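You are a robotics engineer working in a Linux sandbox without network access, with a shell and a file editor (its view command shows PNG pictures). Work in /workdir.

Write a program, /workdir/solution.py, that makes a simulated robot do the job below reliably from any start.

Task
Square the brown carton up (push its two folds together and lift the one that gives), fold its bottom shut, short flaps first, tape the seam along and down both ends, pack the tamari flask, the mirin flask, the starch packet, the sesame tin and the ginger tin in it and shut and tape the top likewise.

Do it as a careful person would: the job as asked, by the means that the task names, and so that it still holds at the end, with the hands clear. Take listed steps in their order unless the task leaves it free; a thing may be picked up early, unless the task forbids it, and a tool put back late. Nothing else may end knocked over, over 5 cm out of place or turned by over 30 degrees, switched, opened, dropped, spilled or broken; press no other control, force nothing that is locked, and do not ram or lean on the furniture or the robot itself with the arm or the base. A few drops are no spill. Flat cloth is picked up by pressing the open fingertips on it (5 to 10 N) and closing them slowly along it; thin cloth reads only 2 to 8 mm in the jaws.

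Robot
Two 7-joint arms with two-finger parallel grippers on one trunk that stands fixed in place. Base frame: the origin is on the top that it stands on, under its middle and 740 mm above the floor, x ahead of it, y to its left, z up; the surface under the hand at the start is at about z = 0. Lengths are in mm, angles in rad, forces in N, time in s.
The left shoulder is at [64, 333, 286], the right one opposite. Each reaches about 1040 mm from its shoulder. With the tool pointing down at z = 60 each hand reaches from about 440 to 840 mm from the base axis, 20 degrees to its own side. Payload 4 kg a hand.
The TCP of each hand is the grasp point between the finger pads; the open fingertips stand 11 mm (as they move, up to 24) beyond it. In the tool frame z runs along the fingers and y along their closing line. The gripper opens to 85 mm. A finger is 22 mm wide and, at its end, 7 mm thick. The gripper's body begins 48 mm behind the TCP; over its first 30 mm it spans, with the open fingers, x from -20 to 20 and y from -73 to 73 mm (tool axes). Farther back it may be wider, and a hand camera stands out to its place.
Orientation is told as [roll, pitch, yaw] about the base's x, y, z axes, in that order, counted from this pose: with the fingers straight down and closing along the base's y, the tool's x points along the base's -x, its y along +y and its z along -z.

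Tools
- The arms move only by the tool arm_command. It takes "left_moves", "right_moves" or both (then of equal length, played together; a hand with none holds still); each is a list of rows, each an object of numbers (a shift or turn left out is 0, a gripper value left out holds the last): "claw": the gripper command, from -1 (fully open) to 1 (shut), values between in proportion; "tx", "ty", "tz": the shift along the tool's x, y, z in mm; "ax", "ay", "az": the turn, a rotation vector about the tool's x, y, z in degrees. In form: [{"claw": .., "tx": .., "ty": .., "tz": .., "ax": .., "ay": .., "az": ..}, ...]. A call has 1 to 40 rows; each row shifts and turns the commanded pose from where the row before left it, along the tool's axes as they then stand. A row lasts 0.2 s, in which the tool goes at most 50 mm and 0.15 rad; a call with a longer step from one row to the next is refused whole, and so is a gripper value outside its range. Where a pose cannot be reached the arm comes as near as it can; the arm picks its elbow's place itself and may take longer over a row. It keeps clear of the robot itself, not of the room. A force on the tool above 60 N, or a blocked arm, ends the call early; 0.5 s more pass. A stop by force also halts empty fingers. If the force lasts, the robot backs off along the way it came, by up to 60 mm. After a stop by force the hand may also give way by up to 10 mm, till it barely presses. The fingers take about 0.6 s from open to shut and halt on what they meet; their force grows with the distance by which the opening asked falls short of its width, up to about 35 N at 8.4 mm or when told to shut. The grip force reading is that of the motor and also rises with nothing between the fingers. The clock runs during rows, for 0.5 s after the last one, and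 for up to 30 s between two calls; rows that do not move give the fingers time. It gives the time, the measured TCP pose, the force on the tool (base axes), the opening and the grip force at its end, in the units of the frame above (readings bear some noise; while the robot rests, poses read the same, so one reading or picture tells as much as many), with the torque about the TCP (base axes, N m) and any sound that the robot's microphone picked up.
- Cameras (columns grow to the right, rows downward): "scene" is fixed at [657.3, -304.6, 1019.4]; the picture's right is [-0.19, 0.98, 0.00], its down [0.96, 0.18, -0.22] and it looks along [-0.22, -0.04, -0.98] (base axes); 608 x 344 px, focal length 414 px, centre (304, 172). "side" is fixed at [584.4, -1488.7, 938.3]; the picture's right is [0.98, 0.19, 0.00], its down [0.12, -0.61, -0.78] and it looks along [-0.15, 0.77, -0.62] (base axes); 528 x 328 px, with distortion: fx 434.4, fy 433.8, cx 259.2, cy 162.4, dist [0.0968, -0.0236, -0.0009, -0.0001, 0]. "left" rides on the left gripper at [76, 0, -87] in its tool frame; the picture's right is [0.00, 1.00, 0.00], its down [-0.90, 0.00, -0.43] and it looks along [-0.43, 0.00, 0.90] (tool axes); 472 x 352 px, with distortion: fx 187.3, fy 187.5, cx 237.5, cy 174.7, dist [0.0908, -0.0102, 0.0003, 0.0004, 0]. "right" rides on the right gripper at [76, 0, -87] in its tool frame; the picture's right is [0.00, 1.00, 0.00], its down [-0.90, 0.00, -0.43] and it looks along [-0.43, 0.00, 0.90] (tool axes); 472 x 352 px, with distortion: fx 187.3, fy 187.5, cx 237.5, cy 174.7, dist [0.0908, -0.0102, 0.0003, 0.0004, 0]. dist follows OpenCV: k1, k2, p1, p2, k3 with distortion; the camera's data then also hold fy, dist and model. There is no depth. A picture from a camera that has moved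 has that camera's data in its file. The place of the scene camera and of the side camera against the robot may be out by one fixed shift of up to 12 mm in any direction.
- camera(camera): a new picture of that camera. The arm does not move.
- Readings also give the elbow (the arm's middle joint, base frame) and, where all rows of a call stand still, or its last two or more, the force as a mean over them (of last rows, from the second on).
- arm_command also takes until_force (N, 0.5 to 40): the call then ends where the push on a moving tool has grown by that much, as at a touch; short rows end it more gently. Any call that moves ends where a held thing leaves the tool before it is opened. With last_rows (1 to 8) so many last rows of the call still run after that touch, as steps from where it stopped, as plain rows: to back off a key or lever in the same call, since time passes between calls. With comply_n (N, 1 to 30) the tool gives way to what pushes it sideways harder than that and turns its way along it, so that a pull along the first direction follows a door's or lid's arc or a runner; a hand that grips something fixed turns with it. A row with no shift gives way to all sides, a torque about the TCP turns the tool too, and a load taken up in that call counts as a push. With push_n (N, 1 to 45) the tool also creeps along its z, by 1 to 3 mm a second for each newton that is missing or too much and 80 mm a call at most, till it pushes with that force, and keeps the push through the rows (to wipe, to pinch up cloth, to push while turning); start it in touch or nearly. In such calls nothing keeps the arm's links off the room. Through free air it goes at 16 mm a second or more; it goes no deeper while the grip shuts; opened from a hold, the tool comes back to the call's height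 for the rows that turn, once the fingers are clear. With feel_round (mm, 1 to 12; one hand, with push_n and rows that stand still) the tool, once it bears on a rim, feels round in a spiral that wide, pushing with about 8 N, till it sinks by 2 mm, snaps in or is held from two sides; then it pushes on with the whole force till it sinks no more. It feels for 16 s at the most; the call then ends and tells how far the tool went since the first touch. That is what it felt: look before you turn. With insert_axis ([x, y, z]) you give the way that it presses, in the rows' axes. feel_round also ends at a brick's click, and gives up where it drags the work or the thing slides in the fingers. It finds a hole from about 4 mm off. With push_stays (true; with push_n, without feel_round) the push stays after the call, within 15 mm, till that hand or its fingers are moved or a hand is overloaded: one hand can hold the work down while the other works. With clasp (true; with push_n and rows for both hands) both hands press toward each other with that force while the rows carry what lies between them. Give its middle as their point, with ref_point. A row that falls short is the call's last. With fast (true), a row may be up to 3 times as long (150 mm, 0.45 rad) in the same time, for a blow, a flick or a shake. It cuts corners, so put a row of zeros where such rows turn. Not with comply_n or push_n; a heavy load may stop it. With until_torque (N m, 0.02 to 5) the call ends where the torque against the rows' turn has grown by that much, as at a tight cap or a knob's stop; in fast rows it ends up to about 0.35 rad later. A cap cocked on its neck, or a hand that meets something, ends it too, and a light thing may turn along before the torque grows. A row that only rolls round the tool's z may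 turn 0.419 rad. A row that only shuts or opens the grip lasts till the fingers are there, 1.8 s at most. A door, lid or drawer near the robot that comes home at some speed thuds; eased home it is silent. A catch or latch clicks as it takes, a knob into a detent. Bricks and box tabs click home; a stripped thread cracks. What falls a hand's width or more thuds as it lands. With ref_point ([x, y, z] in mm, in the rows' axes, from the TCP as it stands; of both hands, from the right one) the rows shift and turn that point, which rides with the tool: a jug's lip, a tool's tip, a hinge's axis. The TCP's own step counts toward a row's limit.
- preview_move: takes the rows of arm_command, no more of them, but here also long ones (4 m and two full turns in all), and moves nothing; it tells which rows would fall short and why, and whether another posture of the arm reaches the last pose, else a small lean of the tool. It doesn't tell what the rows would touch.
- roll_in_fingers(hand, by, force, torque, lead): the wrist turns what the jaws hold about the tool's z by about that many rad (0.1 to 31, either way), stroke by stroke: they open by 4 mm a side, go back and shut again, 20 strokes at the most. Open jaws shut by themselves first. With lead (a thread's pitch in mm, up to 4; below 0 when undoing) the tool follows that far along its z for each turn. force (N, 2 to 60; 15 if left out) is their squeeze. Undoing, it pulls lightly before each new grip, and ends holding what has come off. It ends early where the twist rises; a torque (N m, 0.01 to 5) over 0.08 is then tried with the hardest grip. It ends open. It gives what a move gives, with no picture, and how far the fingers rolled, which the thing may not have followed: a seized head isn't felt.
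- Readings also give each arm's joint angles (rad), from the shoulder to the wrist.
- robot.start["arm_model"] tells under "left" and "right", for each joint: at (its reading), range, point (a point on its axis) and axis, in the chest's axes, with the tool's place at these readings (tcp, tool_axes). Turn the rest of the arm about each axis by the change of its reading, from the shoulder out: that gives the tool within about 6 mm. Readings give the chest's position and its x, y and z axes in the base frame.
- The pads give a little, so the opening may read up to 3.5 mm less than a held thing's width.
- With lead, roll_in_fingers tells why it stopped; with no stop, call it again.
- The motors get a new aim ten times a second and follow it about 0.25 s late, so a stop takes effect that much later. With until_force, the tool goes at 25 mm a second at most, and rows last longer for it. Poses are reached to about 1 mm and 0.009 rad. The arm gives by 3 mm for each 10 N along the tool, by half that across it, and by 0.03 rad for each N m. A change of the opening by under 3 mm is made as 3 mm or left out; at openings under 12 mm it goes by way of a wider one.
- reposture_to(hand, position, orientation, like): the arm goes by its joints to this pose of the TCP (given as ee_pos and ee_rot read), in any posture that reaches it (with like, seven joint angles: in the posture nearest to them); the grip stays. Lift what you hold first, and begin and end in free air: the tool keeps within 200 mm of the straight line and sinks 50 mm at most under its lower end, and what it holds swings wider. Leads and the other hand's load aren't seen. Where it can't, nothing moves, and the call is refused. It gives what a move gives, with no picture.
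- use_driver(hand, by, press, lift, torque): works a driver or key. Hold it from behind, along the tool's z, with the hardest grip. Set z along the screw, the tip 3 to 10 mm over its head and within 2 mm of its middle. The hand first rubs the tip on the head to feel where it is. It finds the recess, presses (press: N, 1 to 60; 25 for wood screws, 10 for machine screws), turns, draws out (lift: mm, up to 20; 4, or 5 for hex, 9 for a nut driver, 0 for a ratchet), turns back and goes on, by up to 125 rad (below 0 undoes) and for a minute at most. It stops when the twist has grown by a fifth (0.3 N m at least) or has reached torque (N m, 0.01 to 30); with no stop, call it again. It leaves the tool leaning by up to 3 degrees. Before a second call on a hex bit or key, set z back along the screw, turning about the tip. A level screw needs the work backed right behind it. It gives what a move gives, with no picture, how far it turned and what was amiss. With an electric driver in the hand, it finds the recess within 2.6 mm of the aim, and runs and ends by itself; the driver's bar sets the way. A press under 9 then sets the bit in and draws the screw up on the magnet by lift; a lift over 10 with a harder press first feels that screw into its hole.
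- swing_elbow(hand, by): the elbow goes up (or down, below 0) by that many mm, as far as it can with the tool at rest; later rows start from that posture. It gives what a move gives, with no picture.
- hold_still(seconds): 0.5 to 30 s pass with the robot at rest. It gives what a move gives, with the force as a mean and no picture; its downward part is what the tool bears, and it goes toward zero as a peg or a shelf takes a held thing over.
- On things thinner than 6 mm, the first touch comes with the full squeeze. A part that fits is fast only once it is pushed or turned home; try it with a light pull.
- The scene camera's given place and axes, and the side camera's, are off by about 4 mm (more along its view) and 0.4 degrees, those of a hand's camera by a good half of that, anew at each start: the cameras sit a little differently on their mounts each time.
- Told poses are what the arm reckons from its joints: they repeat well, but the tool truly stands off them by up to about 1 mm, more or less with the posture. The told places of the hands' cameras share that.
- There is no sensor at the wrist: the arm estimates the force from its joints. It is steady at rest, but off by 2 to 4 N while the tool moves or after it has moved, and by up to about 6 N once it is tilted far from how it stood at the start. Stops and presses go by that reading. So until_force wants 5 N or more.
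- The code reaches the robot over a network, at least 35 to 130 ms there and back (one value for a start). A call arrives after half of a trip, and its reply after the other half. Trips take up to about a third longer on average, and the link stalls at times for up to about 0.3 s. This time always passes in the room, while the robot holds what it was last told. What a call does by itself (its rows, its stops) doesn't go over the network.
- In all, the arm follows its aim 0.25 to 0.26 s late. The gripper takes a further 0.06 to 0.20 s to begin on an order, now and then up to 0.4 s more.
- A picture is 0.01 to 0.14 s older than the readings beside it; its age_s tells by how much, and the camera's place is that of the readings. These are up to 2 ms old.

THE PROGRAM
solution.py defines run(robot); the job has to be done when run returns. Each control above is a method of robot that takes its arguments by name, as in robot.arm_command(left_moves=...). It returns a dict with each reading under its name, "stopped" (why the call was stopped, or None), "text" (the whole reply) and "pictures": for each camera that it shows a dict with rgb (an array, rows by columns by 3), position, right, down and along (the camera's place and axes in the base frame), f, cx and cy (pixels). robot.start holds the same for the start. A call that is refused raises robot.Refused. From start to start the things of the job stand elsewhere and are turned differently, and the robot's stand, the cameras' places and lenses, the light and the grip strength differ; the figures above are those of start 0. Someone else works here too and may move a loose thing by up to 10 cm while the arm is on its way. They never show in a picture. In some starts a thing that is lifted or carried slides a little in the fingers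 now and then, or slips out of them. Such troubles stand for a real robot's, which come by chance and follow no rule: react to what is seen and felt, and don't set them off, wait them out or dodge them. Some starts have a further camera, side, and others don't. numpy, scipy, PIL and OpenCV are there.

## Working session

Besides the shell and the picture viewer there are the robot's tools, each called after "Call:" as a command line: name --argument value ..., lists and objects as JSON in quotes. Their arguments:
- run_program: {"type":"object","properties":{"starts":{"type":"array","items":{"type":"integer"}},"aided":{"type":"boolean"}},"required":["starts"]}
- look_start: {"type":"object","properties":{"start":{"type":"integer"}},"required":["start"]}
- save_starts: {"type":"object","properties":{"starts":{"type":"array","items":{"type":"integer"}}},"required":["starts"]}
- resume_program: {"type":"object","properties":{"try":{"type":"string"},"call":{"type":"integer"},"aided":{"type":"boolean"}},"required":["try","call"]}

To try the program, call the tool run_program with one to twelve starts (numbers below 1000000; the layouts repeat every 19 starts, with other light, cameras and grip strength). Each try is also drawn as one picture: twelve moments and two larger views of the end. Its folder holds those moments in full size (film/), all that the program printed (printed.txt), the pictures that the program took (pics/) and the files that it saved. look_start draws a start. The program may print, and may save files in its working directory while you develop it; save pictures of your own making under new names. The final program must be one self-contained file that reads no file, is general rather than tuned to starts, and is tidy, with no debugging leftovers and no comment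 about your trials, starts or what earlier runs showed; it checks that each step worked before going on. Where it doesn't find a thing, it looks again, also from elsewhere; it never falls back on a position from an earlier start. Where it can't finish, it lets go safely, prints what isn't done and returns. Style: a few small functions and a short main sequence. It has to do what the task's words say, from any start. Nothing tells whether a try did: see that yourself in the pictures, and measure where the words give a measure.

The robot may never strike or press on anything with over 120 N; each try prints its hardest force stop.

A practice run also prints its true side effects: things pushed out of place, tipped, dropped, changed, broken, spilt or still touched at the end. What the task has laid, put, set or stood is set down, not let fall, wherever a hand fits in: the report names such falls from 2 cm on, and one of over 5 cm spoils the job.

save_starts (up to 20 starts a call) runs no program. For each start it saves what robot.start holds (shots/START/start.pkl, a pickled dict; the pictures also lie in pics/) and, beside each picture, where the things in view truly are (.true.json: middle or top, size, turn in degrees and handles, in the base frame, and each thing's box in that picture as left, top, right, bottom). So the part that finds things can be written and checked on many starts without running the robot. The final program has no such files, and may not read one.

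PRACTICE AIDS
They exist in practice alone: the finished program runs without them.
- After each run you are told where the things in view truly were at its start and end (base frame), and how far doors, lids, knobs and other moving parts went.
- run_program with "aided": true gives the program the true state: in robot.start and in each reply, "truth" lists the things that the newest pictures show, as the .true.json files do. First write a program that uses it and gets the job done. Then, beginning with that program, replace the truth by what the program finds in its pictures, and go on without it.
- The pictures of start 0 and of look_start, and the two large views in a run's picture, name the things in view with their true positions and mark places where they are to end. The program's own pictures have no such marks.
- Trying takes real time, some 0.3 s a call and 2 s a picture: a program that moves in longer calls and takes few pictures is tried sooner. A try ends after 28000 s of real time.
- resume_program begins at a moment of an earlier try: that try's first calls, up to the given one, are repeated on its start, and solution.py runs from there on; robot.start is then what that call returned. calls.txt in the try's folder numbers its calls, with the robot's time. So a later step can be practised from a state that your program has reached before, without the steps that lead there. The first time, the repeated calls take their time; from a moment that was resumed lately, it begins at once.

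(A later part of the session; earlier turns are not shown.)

```bash
cd /workdir; cat src/a_base.py
```

```text
"""Square up a flat carton, tape its bottom, pack five goods into it and tape its top.

Lengths are in mm and angles in degrees; poses are 4 x 4 matrices in the table frame, which is
the base frame turned so that x runs along the table and y toward the wall.
"""
import re
from collections import namedtuple
from contextlib import suppress
from functools import partial

import cv2
import numpy as np
from scipy.spatial.transform import Rotation

L, R = HANDS = 'left', 'right'
X, Y, Z = np.eye(3)
inv = np.linalg.inv
NOTE = []


class Trouble(Exception):
    """A step did not go as planned."""


class Blocked(Trouble):
    """The robot refused a move."""


def check(good, complaint):
    if not good:
        raise Trouble(complaint)


# ---------------------------------------------------------------- geometry

def sin(degrees):
    return np.sin(np.radians(degrees))


def cos(degrees):
    return np.cos(np.radians(degrees))


def unit(vector):
    return np.asarray(vector, float) / np.linalg.norm(vector)


def pose(point, axes=np.eye(3)):
    frame = np.eye(4)
    frame[:3, :3], frame[:3, 3] = axes, point
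    return frame


def shift(*offset):
    return pose(np.ravel(offset))


def turn(axis, degrees):
    return pose(0, Rotation.from_rotvec(axis * np.radians(degrees)).as_matrix())


def spot(x, y, yaw, z=0):
    return shift(x, y, z) @ turn(Z, yaw)


def aim(point, z, x=None, y=None):
    """The frame at a point with this z axis and its x (or y) axis near the one given."""
    z = unit(z)
    x = np.cross(y, z) if x is None else np.asarray(x, float)
    x = unit(x - z * (x @ z))
    return pose(point, np.column_stack([x, np.cross(z, x), z]))


def at(frame, points):
    return np.asarray(points, float) @ frame[:3, :3].T + frame[:3, 3]


def raised(frame, height):
    return shift(0, 0, height) @ frame


def backed(tool, distance):
    return tool @ shift(0, 0, -distance)


def rotation_between(a, b):
    return Rotation.from_matrix(a[:3, :3].T @ b[:3, :3]).as_rotvec()


def blend(a, b, share):
    part = Rotation.from_rotvec(rotation_between(a, b) * share).as_matrix()
    return pose(a[:3, 3] + share * (b[:3, 3] - a[:3, 3]), a[:3, :3] @ part)


def gap(a, b):
    """Distance and angle between two poses."""
    return np.linalg.norm(a[:3, 3] - b[:3, 3]), np.degrees(np.linalg.norm(rotation_between(a, b)))


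def near(a, b, distance, angle):
    return np.all(np.less(gap(a, b), (distance, angle)))


# ---------------------------------------------------------------- arms and hands

BASE = turn(Z, 45)
DOWN = aim(0, -Z, x=X)
CAMERA = aim([76, 0, -87], [-.431, 0, .902], x=Y)
SHOULDER = {L: at(BASE, [60, 330, 286]), R: at(BASE, [60, -330, 286])}
UPPER_ARM, FOREARM, WRIST = 421, 314.4, 309.5
JOINT_RANGE = np.array([3.05, 2.2, 3.05, 2.53, 3.05, 2.04, 3.05])


def tip(width):
    """How far the fingertips stand beyond the TCP at this opening."""
    return 24 - 57 * (1 - np.sqrt(1 - ((width / 2 - 5) / 57) ** 2))


def lean(toward_x, toward_y, spin):
    """Fingers down with the camera at heading spin, and the wrist leaning toward +x and +y."""
    return turn(X, -toward_y) @ turn(Y, toward_x) @ turn(Z, spin) @ DOWN


def slant(heading, angle, spin=0):
    """Fingers slanting toward a heading; the camera is on that side, or spin from it."""
    return turn(Z, heading) @ turn(Y, -angle) @ turn(Z, spin) @ DOWN


def touch(frame, attitude, point, normal=Z, width=0):
    """The tool pose whose fingertips lie against the plane through a point of the frame."""
    across = np.abs(normal @ attitude[:3, :3])
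    stand_off = 10 * across[0] + (width / 2 + 6) * across[1]
    return backed(frame @ shift(point + normal * stand_off) @ attitude, tip(width))


def watch(eye, target, top, tilt):
    """The tool pose whose camera sees the target tilt degrees above the picture's middle."""
    view = aim(eye, np.subtract(target, eye), y=-np.asarray(top, float))
    return view @ turn(X, -tilt) @ inv(CAMERA)


def limbs(hand, tool, swivel=0):
    """Elbow and wrist, from the shoulder, with the elbow swivelled out of its highest place."""
    wrist = at(tool, [0, 0, -WRIST]) - SHOULDER[hand]
    span, along = np.clip(np.linalg.norm(wrist), 110, 735), unit(wrist)
    up = unit(Z - along * along[2])
    foot = (UPPER_ARM ** 2 - FOREARM ** 2 + span ** 2) / (2 * span)
    outward = up * cos(swivel) + np.cross(along, up) * sin(swivel)
    return foot * along + np.sqrt(UPPER_ARM ** 2 - foot ** 2) * outward, wrist


def posture(hand, tool, swivel=0):
    """The joint angles (rad) that put the tool there with the elbow up."""
    elbow, wrist = (point @ BASE[:3, :3] for point in limbs(hand, tool, swivel))
    q1, q2 = np.arctan2(elbow[1], elbow[0]), np.arccos(elbow[2] / UPPER_ARM)
    if elbow[:2] @ wrist[:2] < 0:
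        q1, q2 = q1 - np.copysign(np.pi, q1), -q2
    upper = Rotation.from_euler('ZY', [q1, q2]).as_matrix()
    forearm = unit(wrist - elbow) @ upper
    q3, q4 = np.arctan2(forearm[1], forearm[0]), np.arccos(forearm[2])
    lower = upper @ Rotation.from_euler('ZY', [q3, q4]).as_matrix()
    rest = lower.T @ (inv(BASE) @ tool @ turn(Z, 180))[:3, :3]
    q5, q6, q7 = Rotation.from_matrix(rest).as_euler('ZYZ')
    side = 1 if hand == L else -1
    return np.array([-side * q1, q2, side * q3, q4, side * q5, q6, side * q7])


def reaches(hand, *tools):
    """Whether the arm takes all these poses with some play left in its joints."""
    return all(np.linalg.norm(limbs(hand, tool)[1]) < 725
               and np.all(np.abs(posture(hand, tool)) < JOINT_RANGE - .06) for tool in tools)


def hand_balls(tool, width):
    """Centres and radii of balls that fill the hand."""
    end = tip(width)
    finger = [(x, width / 2 + 3.5, end - z, 4.5) for x in (-6, 6) for z in (4, 12, 20)]
    finger += [(x, width / 2 + 8, end - 32, 8) for x in (-6, 6)]
    finger += [(0, width / 2 + 12, end - 48, 14), (0, width / 5 + 40, -58, 16),
               (0, width / 8 + 46, -74, 17), (55, 25, -175, 20)]
    body = [(0, 0, -68, 21), (76, 0, -97, 24), (50, 0, -115, 14), (-52, 0, -118, 24)]
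    body += [(0, 0, -z, 42) for z in range(100, 320, 35)]
    balls = np.vstack([finger, np.multiply(finger, [1, -1, 1, 1]), body])
    return at(tool, balls[:, :3]), balls[:, 3]


def clearance(hand, tool, width, blocks):
    """The hand's distance from its own arm and from blocks, each a frame on the table and a size."""
    centres, radii = hand_balls(tool, width)
    elbow = limbs(hand, tool)[0]
    arm = SHOULDER[hand] + np.vstack([np.linspace(-250 * Z, 0, 6), np.linspace(0, .8 * elbow, 8)])
    distances = [np.linalg.norm(centres[:, None] - arm, axis=2).min(axis=1) - 65]
    for frame, size in blocks:
        half = np.divide(size, 2)
        outside = np.abs(at(inv(frame), centres) - half * Z) - half
        distances.append(np.linalg.norm(np.maximum(outside, 0), axis=1))
    return (np.array(distances) - radii).min()


class Bot:
    """The robot, steered by poses in the table frame."""

    def __init__(self, robot):
        self.robot, self.state = robot, robot.start
        self.goal = {hand: self.tool(hand) for hand in HANDS}
        self.mounts = {hand: mount_error(View(robot.start['pictures'][hand]), self.tool(hand),
                                         self.width(hand)) for hand in HANDS}
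        self.carrying = self.box = None
        self.places, self.homes = {}, {}  # where things were last seen, and where tools belong

    def tool(self, hand):
        axes = Rotation.from_euler('xyz', self.state[hand + '_ee_rot']).as_matrix()
        return BASE @ pose(self.state[hand + '_ee_pos'], axes) @ turn(Y, 180)

    def force(self, hand):
        return BASE[:3, :3] @ self.state[hand + '_force']

    def width(self, hand):
        return self.state[hand + '_gripper_width']

    def call(self, control, **arguments):
        """Use a control, and tell what stopped it short, if anything."""
        try:
            self.state = getattr(self.robot, control)(**arguments)
        except self.robot.Refused as refusal:
            raise Blocked(f'a move was refused: {refusal}')
        stop = self.state['stopped'] or ('out of reach' in self.state['text'] and 'out of reach')
        if stop or 'push_n' in arguments:
            self.goal.update({hand: self.tool(hand) for hand in HANDS
                              if self.state['stopped'] or hand + '_moves' in arguments})
        return stop

    def move(self, left=None, right=None, jaws=None, step=45, swing=8, wait=0, **options):
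        """Play a pose or a list of poses on each hand; jaws holds new openings by hand."""
        paths = {hand: list(np.reshape(path, (-1, 4, 4)))
                 for hand, path in zip(HANDS, (left, right)) if path is not None}
        tracks = {hand: [self.goal[hand]] for hand in paths}
        for stations in zip(*paths.values()):
            legs = [(track, track[-1], end) for track, end in zip(tracks.values(), stations)]
            count = max(int(max(np.divide(gap(a, b), (step, swing))) + .999) for _, a, b in legs)
            for track, a, b in legs:
                track += [blend(a, b, share) for share in np.linspace(0, 1, max(count, 1) + 1)[1:]]
        for track in tracks.values():
            track += [track[-1]] * wait
        for first in range(0, len(track) - 1, 40):
            parts = {hand: track[first:first + 41] for hand, track in tracks.items()}
            self.goal.update({hand: part[-1] for hand, part in parts.items()})
            moves = {hand + '_moves': rows(part, (jaws or {}).get(hand)) for hand, part in parts.items()}
            stop = self.call('arm_command', **moves, **options)
            parted = re.search(r'row (\d+) \((\w+) hand\): the held thing left', stop or '')
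            if parted and not (self.carrying and parted[2] == R):  # a hand that only pressed came free
                rest = {hand: track[first + int(parted[1]):] for hand, track in tracks.items()}
                return self.move(**rest, jaws=jaws, step=step, **options)
            if stop and 'until_force' in options:
                return
            check(not stop, stop)

    def go(self, hand, path, width=None, **options):
        self.move(**{hand: path}, jaws={hand: width}, **options)

    def feel(self, hand, tool, step=5):
        """Go toward a pose, and stop at a touch."""
        self.go(hand, tool, step=step, until_force=9)

    def grip(self, hand, width):
        self.go(hand, self.goal[hand], width)

    def grip_both(self, left, right):
        self.move(self.goal[L], self.goal[R], {L: left, R: right}, wait=3)

    def travel(self, hand, tool, swivel=0):
        """Go through free air by the joints, into the elbow-up posture."""
        def reposture(goal):
            target = inv(BASE) @ goal @ turn(Y, 180)
            stop = self.call('reposture_to', hand=hand, position=target[:3, 3].tolist(),
                             orientation=Rotation.from_matrix(target[:3, :3]).as_euler('xyz').tolist(),
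                             like=posture(hand, goal, swivel).tolist())
            check(not stop, stop)
            self.goal[hand] = goal

        halfway = raised(blend(self.goal[hand], tool, .5), 50)
        for goal in (tool, halfway, tool, tool) * 3:  # the robot does not always find a way at once
            if near(self.goal[hand], tool, .1, .1):
                return
            with suppress(Blocked):
                reposture(goal)
        check(near(self.goal[hand], tool, .1, .1), f'the {hand} arm finds no way')

    def look(self, camera):
        picture = self.robot.camera(camera=camera)['pictures'][camera]
        hands = [(self.tool(hand), self.width(hand)) for hand in HANDS]
        return View(picture, hands, self.mounts[camera])


def rows(track, width):
    """The arm_command rows that lead along a list of poses."""
    result = []
    for a, b in zip(track, track[1:]):
        step = *(inv(a) @ b)[:3, 3], *np.degrees(rotation_between(a, b))
        result.append(dict(zip(('tx', 'ty', 'tz', 'ax', 'ay', 'az'), map(float, step))))
    if width is not None:
        result[0]['claw'] = float(np.clip(1 - 2 * width / 85, -1, 1))
    return result
```

```bash
cd /workdir; cat src/b_vision.py
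```

```text
# ---------------------------------------------------------------- seeing

def tones(rgb):
    """Lightness and two colour differences; exposure and colour cast only add constants to them."""
    mix = np.float32([[.15, 1, 0], [.3, -1, -1], [.05, 0, 1]])
    return np.log(np.asarray(rgb, np.float32) + 15) @ mix


def blur(image, sigma):
    return cv2.GaussianBlur(image, (0, 0), sigma)


class View:
    """A picture, read at points of the room."""

    def __init__(self, picture, hands=(), mount=0):
        self.picture, self.layers = picture, {}
        axes = np.column_stack([picture[axis] for axis in ('right', 'down', 'along')])
        self.frame = BASE @ pose(picture['position'], axes) @ shift(mount)
        self.eye = self.frame[:3, 3]
        self.tones = tones(picture['rgb'])
        self.free = np.ones(self.tones.shape[:2], np.float32)
        for tool, width in hands:
            self.mask(*hand_balls(tool, width))
        slopes = blur(np.log(picture['rgb'].astype(np.float32) + 15), .7)
        gx, gy = (cv2.Sobel(slopes, -1, *order, scale=1 / 8) for order in ((1, 0), (0, 1)))
        strength = np.sqrt((gx * gx + gy * gy).sum(axis=2) + 1e-9)
        doubled = np.dstack([(gx * gx - gy * gy).sum(axis=2), (2 * gx * gy).sum(axis=2)])
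        self.edges = doubled * (self.free / strength / (blur(strength, 3) + .02))[..., None]

    def mask(self, centres, radii):
        """Blank out what these balls hide."""
        depths = at(inv(self.frame), centres)[:, 2]
        for pixel, radius, depth in zip(self.pixels(centres, pose(0)), radii, depths):
            if depth > radius + 30:
                cv2.circle(self.free, pixel.astype(int).tolist(), int((radius + 5) * self.picture['f'] / depth), 0, -1)

    def pixels(self, points, frames):
        """Columns and rows of points, for each of the frames that they may belong to."""
        picture, to_camera = self.picture, (inv(self.frame) @ frames).astype(np.float32)
        flat = np.reshape(points, (-1, 3)).astype(np.float32)
        x, y, z = np.moveaxis(to_camera[..., :3, :3] @ flat.T + to_camera[..., :3, 3:], -2, 0)
        x, y = x / np.maximum(z, 1), y / np.maximum(z, 1)
        k1, k2 = np.float32(picture.get('dist', (0, 0))[:2])
        square = np.minimum(x * x + y * y, 4)
        scale = picture['f'] * (1 + k1 * square + k2 * square ** 2)
        pixels = np.stack([x * scale + picture['cx'], y * scale + picture['cy']], axis=-1)
        return pixels.reshape(*np.shape(frames)[:-2], *np.shape(points)[:-1], 2).astype(np.float32)

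    def read(self, layer, pixels, sigma=.5):
        """A layer's values at pixels, blurred by about sigma pixels; zero outside the picture."""
        key = layer, round(2 * np.log2(max(sigma, .5)))
        if key not in self.layers:
            self.layers[key] = blur(getattr(self, layer), 2 ** (key[1] / 2))
        table = pixels.reshape(-1, pixels.shape[-2], 2)
        values = [cv2.remap(self.layers[key], table[first:first + 30000], None, cv2.INTER_LINEAR)
                  for first in range(0, len(table), 30000)]
        return np.concatenate(values).reshape(*pixels.shape[:-1], -1)

    def spread(self, frames, length):
        """How many pixels a length takes up at the frames' place."""
        return length * self.picture['f'] / np.linalg.norm(frames[:, :3, 3].mean(axis=0) - self.eye)

    def edge_fit(self, lines, frames, slack):
        """For each frame and each short line, how clearly an edge runs along it."""
        start, end = (self.pixels(lines[..., index, :], frames) for index in (0, 1))
        dx, dy = np.moveaxis(end - start, -1, 0)
        seen = self.read('edges', (start + end) / 2, self.spread(frames, slack))
        along = seen[..., 0] * (dy * dy - dx * dx) - seen[..., 1] * 2 * dx * dy
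        return np.tanh(along / (dx * dx + dy * dy + .05))

    def colour_fit(self, look, frames, slack):
        """For each frame, the correlation of the tones seen at a look's spots with its own."""
        def covariance(a, b):
            sums = [np.einsum('fs,fsc->fc', weights, values) for values in (a, b)]
            return np.einsum('fs,fsc,fsc->f', weights, a, b) - (sums[0] * sums[1]).sum(axis=1) / total

        pixels = self.pixels(look.spots, frames)
        seen = self.read('tones', pixels, self.spread(frames, slack))
        own = np.broadcast_to(look.tones, seen.shape)
        weights = self.read('free', pixels)[..., 0] * look.weights
        total = weights.sum(axis=1) + 1e-6
        contrast = covariance(own, own)
        scale = np.sqrt(np.maximum((covariance(seen, seen) + .1 * contrast) * contrast, 1e-3))
        return covariance(seen, own) / scale * np.minimum(1, 1.25 * total / look.weights.sum())


def around(reach, step, swing, notch):
    """A grid of slides and turns in the x-y plane."""
    slides, turns = (size * np.arange(-round(span / size), round(span / size) + 1) for span, size in ((reach, step), (swing, notch)))
    frames = np.tile([turn(Z, angle) for angle in turns], (len(slides), len(slides), 1, 1, 1))
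    frames[..., 0, 3], frames[..., 1, 3] = slides[:, None, None], slides[:, None]
    return frames.reshape(-1, 4, 4)


def best_frame(rate, middle, reach, step, swing, notch):
    """The best rated frame near a given one, and its rating; the leaders of each round go on to a finer one."""
    frames = middle @ around(reach, step, swing, notch)
    while True:
        ratings = rate(frames, step / 3)
        leaders = np.argsort(-ratings)[:len(frames) // 80 + 4]
        if step < .5:
            return frames[leaders[0]], ratings[leaders[0]]
        step, notch = step * .55, notch * .55
        frames = (frames[leaders, None] @ around(step, step, notch, notch)).reshape(-1, 4, 4)


def trace(corners, spacing):
    """Short lines, as pairs of points, spread along a chain of corners."""
    corners, lines = np.asarray(corners, float), []
    for a, b in zip(corners, corners[1:]):
        count = max(1, round(np.linalg.norm(b - a) / spacing))
        lines += [a + (b - a) * (index + .5) / count + np.outer([-1, 1], unit(b - a)) for index in range(count)]
    return np.array(lines)


def mount_error(view, tool, width):
    """How far a hand's camera sits from its told place, judged by the edges of the finger pads."""
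    inner = trace([(11, 0, 0), (-11, 0, 0), (-11, 0, -37)], 4)
    side = trace([(11, 2, 0), (11, 7, 0), (11, 7, -37), (11, 2, -37), (11, 2, 0)], 3)
    pad = np.vstack([inner, side]) + [0, width / 2, tip(width)]
    lines, offset = np.vstack([pad, pad * [1, -1, 1]]), 0
    for step, count in ((1, 11), (.4, 3), (.15, 3)):
        offsets = offset + step * (np.argwhere(np.ones([2 * count + 1] * 3)) - count)
        frames = tool @ np.array([shift(offset) for offset in offsets])
        ratings = view.edge_fit(lines, frames, step / 2).mean(axis=1)
        offset = offsets[ratings.argmax()]
    NOTE.append(ratings.max())
    return -offset @ CAMERA[:3, :3] * (ratings.max() > .55)


def oblong(x0, x1, y0, y1):
    return [(x0, y0), (x1, y0), (x1, y1), (x0, y1)]


def disc(x, y, radius):
    return [(x + radius * cos(angle), y + radius * sin(angle)) for angle in range(0, 360, 15)]


Look = namedtuple('Look', 'lines spots tones weights cell trust least')
GREY, LABEL, KRAFT, RED = (170, 170, 170), (205, 205, 195), (150, 115, 75), (175, 50, 50)


def painted(cell, trust, least, *faces):
    """How a thing looks from above: faces (outline, height, colour) painted in turn over the table.

    It is sampled once a cell, trust tells how much its colours count beside its edges, and least
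    is the lowest rating that counts as a find.
    """
    spots, colours, weights, lines = [], [], [], []
    for x, y in around(12 * cell, cell, 0, 1)[:, :2, 3]:
        depths = [cv2.pointPolygonTest(np.float32(outline), (x, y), True) for outline, _, _ in faces]
        layers = [(0, GREY, .25)] + [(*face[1:], 1) for face, depth in zip(faces, depths) if depth > 0]
        if max(depths) > -1.5 * cell:
            height, colour, weight = layers[-1]
            spots, colours, weights = spots + [(x, y, height)], colours + [colour], weights + [weight]
    for outline, height, _ in faces:
        spacing = min(cell, cv2.arcLength(np.float32(outline), True) / 22)
        lines.append(trace([(*corner, height) for corner in (*outline, outline[0])], spacing))
    return Look(np.vstack(lines), np.array(spots), tones(colours), np.float32(weights), cell, trust, least)


def flask(body, cap):
    neck = [(23, -13), (39, -7.5), (39, 7.5), (23, 13)]
    return painted(6.7, 1.2, 1.03, (neck, 22, body), (oblong(-54, 23.5, -16, 16), 28, body),
                   (oblong(-44.5, 16, -11, 11), 33, LABEL), (oblong(39.5, 54, -10, 10), 22, cap))


def tin(radius, height, body):
    return painted(6, 1.2, 1.03, (disc(0, 0, radius), height, body), (oblong(-17, 17, -10, 10), height, LABEL))


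LOOKS = {'tamari flask': flask((40, 30, 30), RED),
         'mirin flask': flask((180, 140, 45), LABEL),
         'starch packet': painted(8, .25, .71, (oblong(-37, 37, -21, 21), 36, (180, 140, 90))),
         'sesame tin': tin(22.5, 38, (55, 125, 90)),
         'ginger tin': tin(21.5, 40, (210, 115, 60)),
         'carton': painted(20, .5, .56, (oblong(-167, -33, -117, 117), 7, KRAFT),
                           (oblong(-27, 167, -120, 120), 13, KRAFT), (oblong(-170, 170, -48, 48), 12, KRAFT)),
         'tape gun': painted(14, .8, .85, (oblong(-150, -22, -28, -8), 42, RED), (disc(36.5, 9.5, 54), 55, (185, 120, 55)),
                             (disc(36.5, 9.5, 38), 55, RED), (disc(142, -50.5, 11.5), 55, (45, 45, 45)))}


def likeness(views, look, frames, slack):
    return np.mean([view.edge_fit(look.lines, frames, slack).mean(axis=1)
                    + view.colour_fit(look, frames, slack) * look.trust for view in views], axis=0)


def locate(views, name, middle, reach, swing=180, doubt=0):
    """The frame of a thing that lies within this reach and swing of the middle, or None."""
    look = LOOKS[name]
    step = min(1.4 * look.cell, 20)
    frame, rating = best_frame(partial(likeness, views, look), middle, reach, step, swing, 20)
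    NOTE.append(rating - look.least)
    return frame if rating > look.least - doubt else None


def slide_in_jaws(view, name, tool, grasp):
    """How far a held good has slid along the tool's x; a long way takes clear evidence."""
    slides = np.arange(-72, 73, 3)
    frames = np.array([tool @ shift(slide, 0, 0) @ inv(grasp) for slide in slides])
    ratings = likeness([view], LOOKS[name], frames, 1)
    NOTE.append((ratings[np.abs(slides) > 6].max() - ratings[np.abs(slides) <= 6].max(), slides[ratings.argmax()], ratings.max()))
    return slides[np.argmax(ratings - .2 * (np.abs(slides) > 6))]


def locate_held_gun(view, expected):
    """The frame of the tape gun, which can slide and turn along the jaws that hold it, or None."""
    def rate(frames, slack):
        return view.edge_fit(choices, frames, slack).mean(axis=2).max(axis=1)

    hub = shift(36.5, 0, 55) @ turn(X, 90)
    rings = [[(*corner, z) for corner in disc(36.5, 9.5, radius)] for radius, z in ((54, 55), (38, 55), (14, 59))]
    lines = np.vstack([trace(ring, 15) for ring in rings] + [trace([(-22, -25, 42), (-22, -11, 42)], 2)])
    choices = np.array([at(inv(hub), lines + aside * Y) for aside in np.linspace(-5, 5, 11)])
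    frame, rating = best_frame(rate, expected @ hub, 24, 3, 15, 3)
    NOTE.append(rating)
    return frame @ inv(hub) if rating > .4 else None


# The standing carton's frame lies under its middle, x along the seam. Flap angles count inward
# from upright and are listed for the sides +x, -x, +y and -y; bare is a flap's length without tape.

Box = namedtuple('Box', 'frame top flaps bare', defaults=[72])


def panel(top, side, angle=None, length=72):
    """The corners of a flap at an angle, or without one of the wall under it."""
    distance, half, fold = (102, 70, top - 6) if side < 2 else (72, 100, top - 2)
    hinge = turn(Z, (0, 180, 90, -90)[side]) @ shift(distance, 0, fold)
    if angle is None:
        return at(hinge, [(2, y * (half + 2), z) for y, z in ((-1, 0), (-1, -fold), (1, -fold), (1, 0))])
    return at(hinge @ turn(Y, -angle), [(0, y * (half - 2), z) for y, z in ((-1, 0), (-1, length), (1, length), (1, 0))])


def in_sight(points, eye, panels):
    """Which points no panel hides from the eye."""
    free = np.ones(points.shape[:-1], bool)
    for a, b, _, d in panels:
        axes = inv(np.column_stack([b - a, d - a, unit(np.cross(b - a, d - a))]))
        source, ends = axes @ (eye - a), (points - a) @ axes.T
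        hits = source + (ends - source) * source[2] / (source[2] - ends[..., 2:] + 1e-9)
        free &= (ends[..., 2] * np.sign(source[2]) > -3) | (np.abs(hits[..., :2] - .5).max(axis=-1) > .5)
    return free


def locate_box(views, expected):
    """The standing carton with the angles of its upper flaps, or None."""
    def sighted(outlines, others):
        """The lines of some alternative outlines, and per view which of them can be seen."""
        lines = np.array([trace(outline, 15) for outline in outlines])
        shown = [in_sight(lines.mean(axis=2), at(inv(frame), view.eye), others)
                 & (view.read('free', view.pixels(lines.mean(axis=2), frame))[..., 0] > .5) for view in views]
        return lines, shown

    def support(lines, shown, frames, slack):
        return sum((view.edge_fit(lines, frames, slack) * seen).sum(axis=-1) for view, seen in zip(views, shown))

    def flap_choices(side, changes):
        others = walls + [panel(top, other, flaps[other]) for other in range(4) if other != side]
        return sighted([panel(top, side, flaps[side] + change, expected.bare) for change in changes], others)

    def rate(frames, slack):
        total = sum(support(*part, frames, slack).max(axis=1) for part in parts)
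        return total / (sum(np.mean(shown, axis=1).sum() for _, shown in parts) + 20)

    frame, top, flaps = expected.frame, expected.top, list(expected.flaps)
    walls = [panel(top, side) for side in range(4)]
    for reach, step, swing, play in ((110, 11, 28, [0]), (12, 4, 6, range(-9, 10, 3)), (4, 2, 2, range(-4, 5, 2))):
        panels = walls + [panel(top, side, flaps[side]) for side in range(4)]
        parts = [sighted([wall], panels) for wall in walls] + [flap_choices(side, play) for side in range(4)]
        frame, rating = best_frame(rate, frame, reach, step, swing, step / 2)
        for side in (2, 3) if min(flaps[2:]) > 45 else (2, 3, 0, 1):
            changes = np.arange(-90, 91, 2) - flaps[side]
            fits = support(*flap_choices(side, changes), frame[None], step / 3)[0]
            flaps[side] += changes[np.argmax(fits - np.abs(changes) / 15)]
    NOTE.append(rating)
    return expected._replace(frame=frame, flaps=tuple(flaps)) if rating > .35 else None


def is_taped(views, box):
    """Whether a strip that is redder than the card beside it covers the seam and both ends."""
    def redness(view, point):
        reds = view.read('tones', view.pixels(point + np.outer([-10, 10, -46, 46], Y), frame), 1)[:, 1]
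        return reds[:2].min() - reds[2:].mean()

    def covered(points, normal):
        """Whether tape shows at all of the points but one, which glare may hide."""
        facing = [view for view in views if (at(inv(frame), view.eye) - points[0]) @ normal > 0]
        NOTE.append(sorted(max(redness(view, point) for view in facing) for point in points)[1])
        return sum(all(redness(view, point) < .035 for view in facing) for point in points) <= 1

    frame, top = box.frame, box.top
    ends = [covered([(104 * side, 0, top - drop) for drop in (18, 25, 32, 39)], side * X) for side in (1, -1)]
    return covered([(x, 0, top) for x in range(-90, 71, 20)], Z) and all(ends)
```

```bash
cd /workdir; sed -n 1,360p src/c_steps.py
```

```text
# ---------------------------------------------------------------- finding things, and trying again

LYING, STANDING = spot(222, 190, 72), spot(230, 225, 105)
WORK, LANDING = spot(250, 145, 120), spot(265, 160, 85)
CARTON_AREA, GUN_AREA, GOODS_AREA = shift(800, -50, 0), shift(1030, 0, 0), shift(560, -20, 0)
LOOKOUT = {L: watch([130, 340, 430], [235, 150, 90], -Z, 10),
           R: watch([430, 60, 430], [235, 150, 90], -Z, 10)}
REST = shift(-30, 270, 400) @ lean(0, 0, 90)


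def toward_shoulder(tool):
    """The pose, drawn in toward the right shoulder as far as the arm's reach asks."""
    wrist = limbs(R, tool)[1]
    return shift(-unit(wrist) * max(0, np.linalg.norm(wrist) - 715)) @ tool


def survey(bot, *names):
    """Look the table over from above until the places of these things are known."""
    usual = {'carton': CARTON_AREA, 'tape gun': GUN_AREA}.get(names[0], GOODS_AREA)
    first, second = ((-110, -80), (50, 10)), ((-120, 60), (20, -130))
    rounds = [(usual, first, 250, 0), (usual, second, 340, 0)]
    rounds += [(area, first, 340, 0) for area in (GOODS_AREA, CARTON_AREA) if area is not usual]
    rounds += [(usual, first + second, 340, .15)]
    bot.grip(R, 85)
    for area, stations, reach, doubt in rounds:
        views = []
        for x, y in stations:
            tool = watch([x, y, 470], [x / 2, y / 2 + 10, 0], Y, 12)
            bot.travel(R, toward_shoulder(area @ tool))
            views.append(bot.look(R))
        for name in names:
            frame = None if name in bot.places else locate(views, name, area, reach, 180, doubt)
            if frame is not None:
                bot.places[name] = frame
        missing = [name for name in names if name not in bot.places]
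        if not missing:
            return
    raise Trouble('cannot find the ' + ', the '.join(missing))


def close_in(bot, name, hover):
    """Bring the right hand to hover(frame) until its camera finds the thing where it is expected."""
    for doubt in (0, 0, .05, .1, .1):
        if name not in bot.places:
            survey(bot, name)
        expected = bot.places.pop(name)
        bot.travel(R, hover(expected))
        seen = locate([bot.look(R)], name, expected, 110, 40, doubt)
        if seen is not None:
            bot.places[name] = seen
            if gap(seen, expected)[0] < 15:
                if not near(hover(seen), hover(expected), 40, 15):
                    bot.travel(R, hover(seen))
                return seen
    raise Trouble(f'cannot make out the {name} from close by')


def find_carton(bot, finder, hands=(R, L)):
    """What a finder makes of the carton between the arms; the hands given go to their lookouts."""
    for rise in (0, 70):
        for hand in hands:
            bot.grip(hand, 85)
            bot.travel(hand, raised(LOOKOUT[hand], rise))
        found = finder([bot.look(hand) for hand in HANDS])
        if found is not None:
            return found
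    raise Trouble('cannot make out the carton')


def find_box(bot, hands=(R, L), **expected):
    """Look at the standing carton, expecting these changes."""
    bot.box = find_carton(bot, lambda views: locate_box(views, bot.box._replace(**expected)), hands)
    return bot.box


def back_off(bot, hands=HANDS):
    """Set down what is still carried, let go, and draw the hands up out of the way."""
    with suppress(Trouble):
        if bot.width(R) > 15:
            stow_gun(bot)
    with suppress(Trouble):
        if bot.carrying and bot.width(R) > 2:
            bot.feel(R, raised(bot.goal[R], 20 - bot.goal[R][2, 3]))
    bot.carrying = None
    for hand in hands:
        tool = bot.goal[hand] = bot.tool(hand)
        if tool[2, 3] < 300:
            bot.grip(hand, min(85, bot.width(hand) + 12))
            clear = raised(backed(tool, 25), 90)
            homeward = 70 * unit(SHOULDER[hand] + 400 * Z - clear[:3, 3])
            with suppress(Trouble):
                bot.go(hand, [backed(tool, 25), clear, shift(homeward) @ clear], step=25)


def retry(step, bot, *arguments, hands=HANDS):
    """Run a step; after trouble back its hands off, look at the standing carton and repeat it."""
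    for _ in range(3):
        try:
            return step(bot, *arguments)
        except Trouble as trouble:
            print(f'Trying again: {trouble}.')
            back_off(bot, hands)
            if hands == HANDS and bot.box:
                find_box(bot)
    return step(bot, *arguments)


# ---------------------------------------------------------------- squaring up
# The flat carton's frame lies under its middle, y pointing from the bottom flaps to the top flaps.

FLAT, AJAR = 2, 35  # corner angles at first, and after springing back from square
UPSIDE_DOWN, UPRIGHT = 169, 100  # heights of the standing carton's upper folds


def pinch(hinge, along=0, slope=0):
    """The tool pose that pinches a flap; the hinge's y axis runs out along the flap."""
    return hinge @ shift(along, 55, 0) @ turn(Z, slope) @ aim(0, -Y, x=X)


def lying_flap(flat, corner, angle):
    """Hinge of the upper long bottom flap when the carton lies, opened to a corner angle."""
    return flat @ shift(140 * cos(corner) - 70, -48, 6 + 140 * sin(corner)) @ turn(X, 180 - angle)


def standing_flap(frame, side, corner, angle):
    """Hinge of a long bottom flap when the carton stands on its top flaps, opened to a corner angle."""
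    middle = side * (70 * np.array([cos(corner), sin(corner), 0]) + 2 * Y) + UPSIDE_DOWN * Z
    return frame @ shift(middle) @ turn(Z, 90 - 90 * side) @ turn(X, 90 - angle)


def close_on_flap(bot, hand):
    bot.grip(hand, 0)
    check(2 < bot.width(hand) < 6, 'the flap is not between the fingers')


def raise_flap(bot):
    """Hold the flat carton down with one finger and bend a bottom flap up with the other."""
    def straddle(flat, roll, width, press, y=-25):
        """The hand rolled about its holding fingertip, which stands at y on the carton."""
        def tool(x, roll):
            hand = aim([0, -width / 2, tip(width)], -Z, x=X)
            return flat @ shift(x, y, 13 - press) @ turn(X, -roll) @ hand

        reached = (x for x in (60, 35, 10) if reaches(R, raised(tool(x, -5), 60), tool(x, 55)))
        return tool(next(reached, -10), roll)

    def hover(flat):
        return toward_shoulder(raised(straddle(flat, -5, 85, 0, -45), 150))

    bot.grip(R, 85)
    flat = close_in(bot, 'carton', hover)
    bot.go(R, straddle(flat, -5, 85, -15, -45))
    bot.go(R, [straddle(flat, -5, 85, -3, y) for y in (-45, -25)], step=5)
    bot.go(R, straddle(flat, -5, 85, 5), step=5)
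    bot.grip(R, 77)
    bot.go(R, [straddle(flat, roll, 80, 8) for roll in (0, 5, 10)])
    bot.grip(R, 62)
    bot.go(R, [straddle(flat, roll, 65, 8, -32) for roll in range(14, 57, 6)])
    check(bot.state['right_grip_force'] > 3, 'the flap slid off the finger')
    bot.go(R, straddle(flat, 55, 85, -3), 85, wait=3)
    bot.places['carton'] = flat @ shift(0, 22, 0)
    bot.go(R, [backed(bot.goal[R], 30), hover(bot.places['carton'])])
    return close_in(bot, 'carton', hover)


def take_carton(bot, flat, corner):
    """Pinch the raised flap and lift the carton; gives the hand's pose against the flap's hinge."""
    def approach(angle, along, slope):
        grasp = pinch(lying_flap(flat, corner, angle), along, slope)
        return backed(grasp, 45), grasp

    def suits(tools):
        return reaches(R, *tools) and min(clearance(R, tool, 40, [BACK_OF_TABLE]) for tool in tools) > 20

    choices = [(angle, along, slope) for angle in (30, 40, 50, 62)
               for slope in (0, 15, 28) for along in (0, -40, -75) if slope - along < 100]
    choice = next((choice for choice in choices if suits(approach(*choice))), None)
    check(choice, 'the carton lies out of reach')
    before, grasp = approach(*choice)
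    bot.grip(R, min(85, 144 * sin(choice[0] - 26) + 17 + corner / 2))
    bot.travel(R, toward_shoulder(raised(before, 70)))
    bot.go(R, before)
    bot.go(R, grasp, step=15)
    close_on_flap(bot, R)
    bot.carrying = 'carton'
    bot.places.pop('carton', None)
    lying, grasp = lying_flap(flat, corner, choice[0]), pinch(np.eye(4), *choice[1:])
    hanging = aim([*lying[:2, 3], 255], np.cross(lying[:3, 0], Z), y=Z)
    lift = [pose(blend(lying, hanging, rise)[:3, 3], blend(lying, hanging, share)[:3, :3])
            for rise, share in ((.15, .05), (.6, .4), (1, 1))]
    bot.go(R, [toward_shoulder(frame @ grasp) for frame in lift])
    return grasp


def carry_carton(bot, grasp, stations, hinge):
    """Carry the hanging carton through these places, and lower it until its flap's hinge is in place."""
    for x, y, yaw in stations:
        bot.travel(R, spot(x, y, yaw, 255) @ turn(X, 90) @ grasp)
    bot.travel(R, raised(hinge @ grasp, max(60, 160 - hinge[2, 3])))
    bot.go(R, hinge @ grasp, step=12)
    check(bot.width(R) > 2, 'the carton slipped out of the fingers')


def fetch_carton(bot):
    """Bring the flat carton over the goods and lay it where both hands reach its folds."""
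    grasp = take_carton(bot, raise_flap(bot), FLAT)
    hinges = [lying_flap(LYING, FLAT, angle) for angle in (55, 45, 35)]
    hinge = next((hinge for hinge in hinges if reaches(R, hinge @ grasp)), hinges[-1])
    carry_carton(bot, grasp, [(680, -120, -10), (520, 20, 10), (330, 180, 50)], hinge)
    bot.carrying = None
    bot.grip(R, 25)
    bot.go(R, [backed(bot.goal[R], 40), raised(backed(bot.goal[R], 60), 100)], step=20)


def push_folds(bot):
    """Push the two folds together and lift the far one until the carton is square; gives its frame."""
    def hands(corner, squeeze, up=0):
        near_fold = [squeeze - 170, 0, 2.5 + 11 * sin(corner / 3) + up]
        far_fold = [30 + 140 * cos(corner) + 4 * sin(corner) - squeeze, 0, 144 * sin(corner) + up]
        return (touch(flat, lean(-corner / 3, 0, 180), near_fold, -X),
                touch(flat, lean(-corner / 5, 0, 180), far_fold, X))

    def follow(*stations, **options):
        bot.move(*zip(*[hands(*station) for station in stations]), **options)

    flat = find_carton(bot, lambda views: locate(views, 'carton', LYING, 110, 30, .2))
    bot.grip_both(0, 0)
    for hand, tool in zip(HANDS, hands(FLAT, -10, 130)):
        bot.travel(hand, tool)
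    follow((FLAT, -10, 25))
    follow((FLAT, -10), (FLAT, 6), (8, 10), (8, 18), step=4, wait=2)
    follow((15, 15), (25, 8), (35, 4), *[(corner, 2) for corner in range(50, 91, 10)], step=8, wait=2)
    follow((75, 2), (60, 1), (45, 0), (AJAR, -3), (AJAR, -15), step=12)
    follow((AJAR, -15, 130))
    bot.travel(L, REST)
    return flat


def stand_carton(bot):
    """Square the carton up, and stand it on its top flaps with the right hand holding a bottom flap."""
    grasp = take_carton(bot, push_folds(bot), AJAR)
    hinge = standing_flap(STANDING, -1, AJAR, 28)
    carry_carton(bot, grasp, [(280, 200, 0)], hinge)
    bot.grip(R, 13)
    bot.go(R, pinch(hinge), step=10, swing=4)
    close_on_flap(bot, R)


def set_corners(bot):
    """Overbend the corners by the two long flaps, so that they spring back to square."""
    def hands(stations):
        return ([pinch(standing_flap(frame, 1, corner, 3), -70) for frame, corner in stations],
                [pinch(standing_flap(frame, -1, corner, 28)) for frame, corner in stations])

    grasp = pinch(standing_flap(STANDING, 1, AJAR, 0), -70)
    bot.grip(L, 60)
    bot.travel(L, raised(grasp, 60))
    bot.go(L, grasp, step=15)
    close_on_flap(bot, L)
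    bot.move(*hands([(STANDING, corner) for corner in np.linspace(AJAR, 135, 15)]), step=10, wait=10)
    bot.move(*hands([(STANDING, corner) for corner in np.linspace(135, 90, 8)]), step=10)
    bot.move(*hands([(raised(blend(STANDING, WORK, share), 4 * sin(180 * share)), 90)
                     for share in np.linspace(0, 1, 6)]), step=10)
    bot.carrying = None
    bot.grip_both(20, 20)
    bot.move(backed(bot.goal[L], 70), backed(bot.goal[R], 70), step=20)


def square_up(bot):
    bot.go(L, pose([240, 220, 380], bot.goal[L][:3, :3]))
    bot.travel(L, REST)
    retry(fetch_carton, bot, hands=[R])
    retry(stand_carton, bot)
    set_corners(bot)
    bot.box = Box(WORK, UPSIDE_DOWN, (0, 0, 0, -26))
    find_box(bot)


# ---------------------------------------------------------------- folding the flaps

HOLDING = slant(302, 26, 180)  # the left hand's attitude on the shut flaps


def shove(bot, goal):
    """Slide the open carton over the table by its short flaps."""
    def hands(frame, z):
        return [touch(frame, lean(0, 0, 180 + 90 * side), [102 * side, 0, box.top + z]) for side in (1, -1)]

    box = bot.box
    if near(box.frame, goal, 15, 6):
        return
    bot.grip_both(40, 40)
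    for hand, tool in zip((R, L), hands(box.frame, 100)[::-1]):
        bot.travel(hand, tool)
    bot.move(*hands(box.frame, 30), step=20)
    bot.grip_both(0, 0)
    path = [hands(blend(box.frame, goal, share), 32) for share in np.linspace(0, 1, 8)]
    bot.move(*zip(*path), step=12, wait=2)
    bot.move(*hands(goal, 30), {L: 25, R: 25}, wait=2)
    bot.move(*hands(goal, 100))
    check(near(find_box(bot, frame=goal).frame, goal, 15, 6), 'the carton did not slide into place')


def fold_short_flaps(bot):
    """Overbend both short flaps at once, so that they stay nearly shut and the carton in place."""
    def stroke(side, toward_x, toward_y):
        return [touch(box.frame, lean(toward_x * share, toward_y * share, 90 - 90 * side),
                      [side * (102 - inward), 0, box.top + z], 0 * Z)
                for inward, z, share in ((-28, 91, 0), (-28, 48, 0), (10, 46, .3), (35, 28, .7),
                                         (50, 1, 1), (52, -37, 1), (50, 1, 1), (50, 101, 1))]

    box = bot.box
    left, right = stroke(1, 25, 0), stroke(-1, -7, -4)
    bot.grip_both(0, 0)
    bot.travel(R, right[0])
    bot.travel(L, left[0], swivel=15)
    bot.move(left[1:5], right[1:5], step=12, wait=2)
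    bot.move(left[5], right[5], step=8, wait=10)
    bot.move(left[6:], right[6:], step=20)
    check(min(find_box(bot, flaps=(70, 70, *box.flaps[2:])).flaps[:2]) > 45, 'a short flap did not fold')


def on_flap(box, side, attitude, x, angle, radius, off=0):
    """Fingertips against the outside of a long flap, at a radius from its fold."""
    normal = np.array([0, side * cos(angle), sin(angle)])
    point = np.array([x, side * (72 - radius * sin(angle)), box.top - 2 + radius * cos(angle)])
    return touch(box.frame, attitude, point + (2 + off) * normal, normal)


def on_seam(box, x, y, z, width=85):
    return touch(box.frame, HOLDING, [x, y, box.top + z], width=width)


def fold_long_flaps(bot):
    """Fold the long flaps over the short ones, and leave the left hand holding both down."""
    def on_short_flaps(z):
        return touch(box.frame, slant(90, 15), [0, -36, box.top + z], width=85)

    box = bot.box
    left, right = partial(on_flap, box, 1, HOLDING, -20), partial(on_flap, box, -1, slant(38, 33), 35)
    first, second = box.flaps[2:]
    bot.grip_both(0, 85)
    bot.travel(L, left(first, 105, 4))
    bot.go(L, left(first, 64, 12), step=20)
    if first < 30:
        bot.travel(R, on_short_flaps(100))
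        bot.go(R, [on_short_flaps(23), on_short_flaps(-30)], step=20)
    sweep = [left(angle, 63 - angle / 4) for angle in np.linspace(first, 90, 16)]
    bot.go(L, [*sweep, left(90, 40, -4)], step=6, wait=2)
    if first < 30:
        bot.go(R, [on_short_flaps(18), on_short_flaps(100)], 85, step=20)
    bot.go(R, right(second, 105, 14), 0)
    sweep = [right(angle, 52 - angle / 20) for angle in np.linspace(second, 90, 12)]
    bot.go(R, [right(second, 55, 12), *sweep, right(90, 47, -4)], step=12, wait=2)
    for z in (1, -5):
        bot.go(L, on_seam(box, -55, 0, z, 65), 65, step=8, wait=2)
    bot.go(R, right(90, 27, 110))
```

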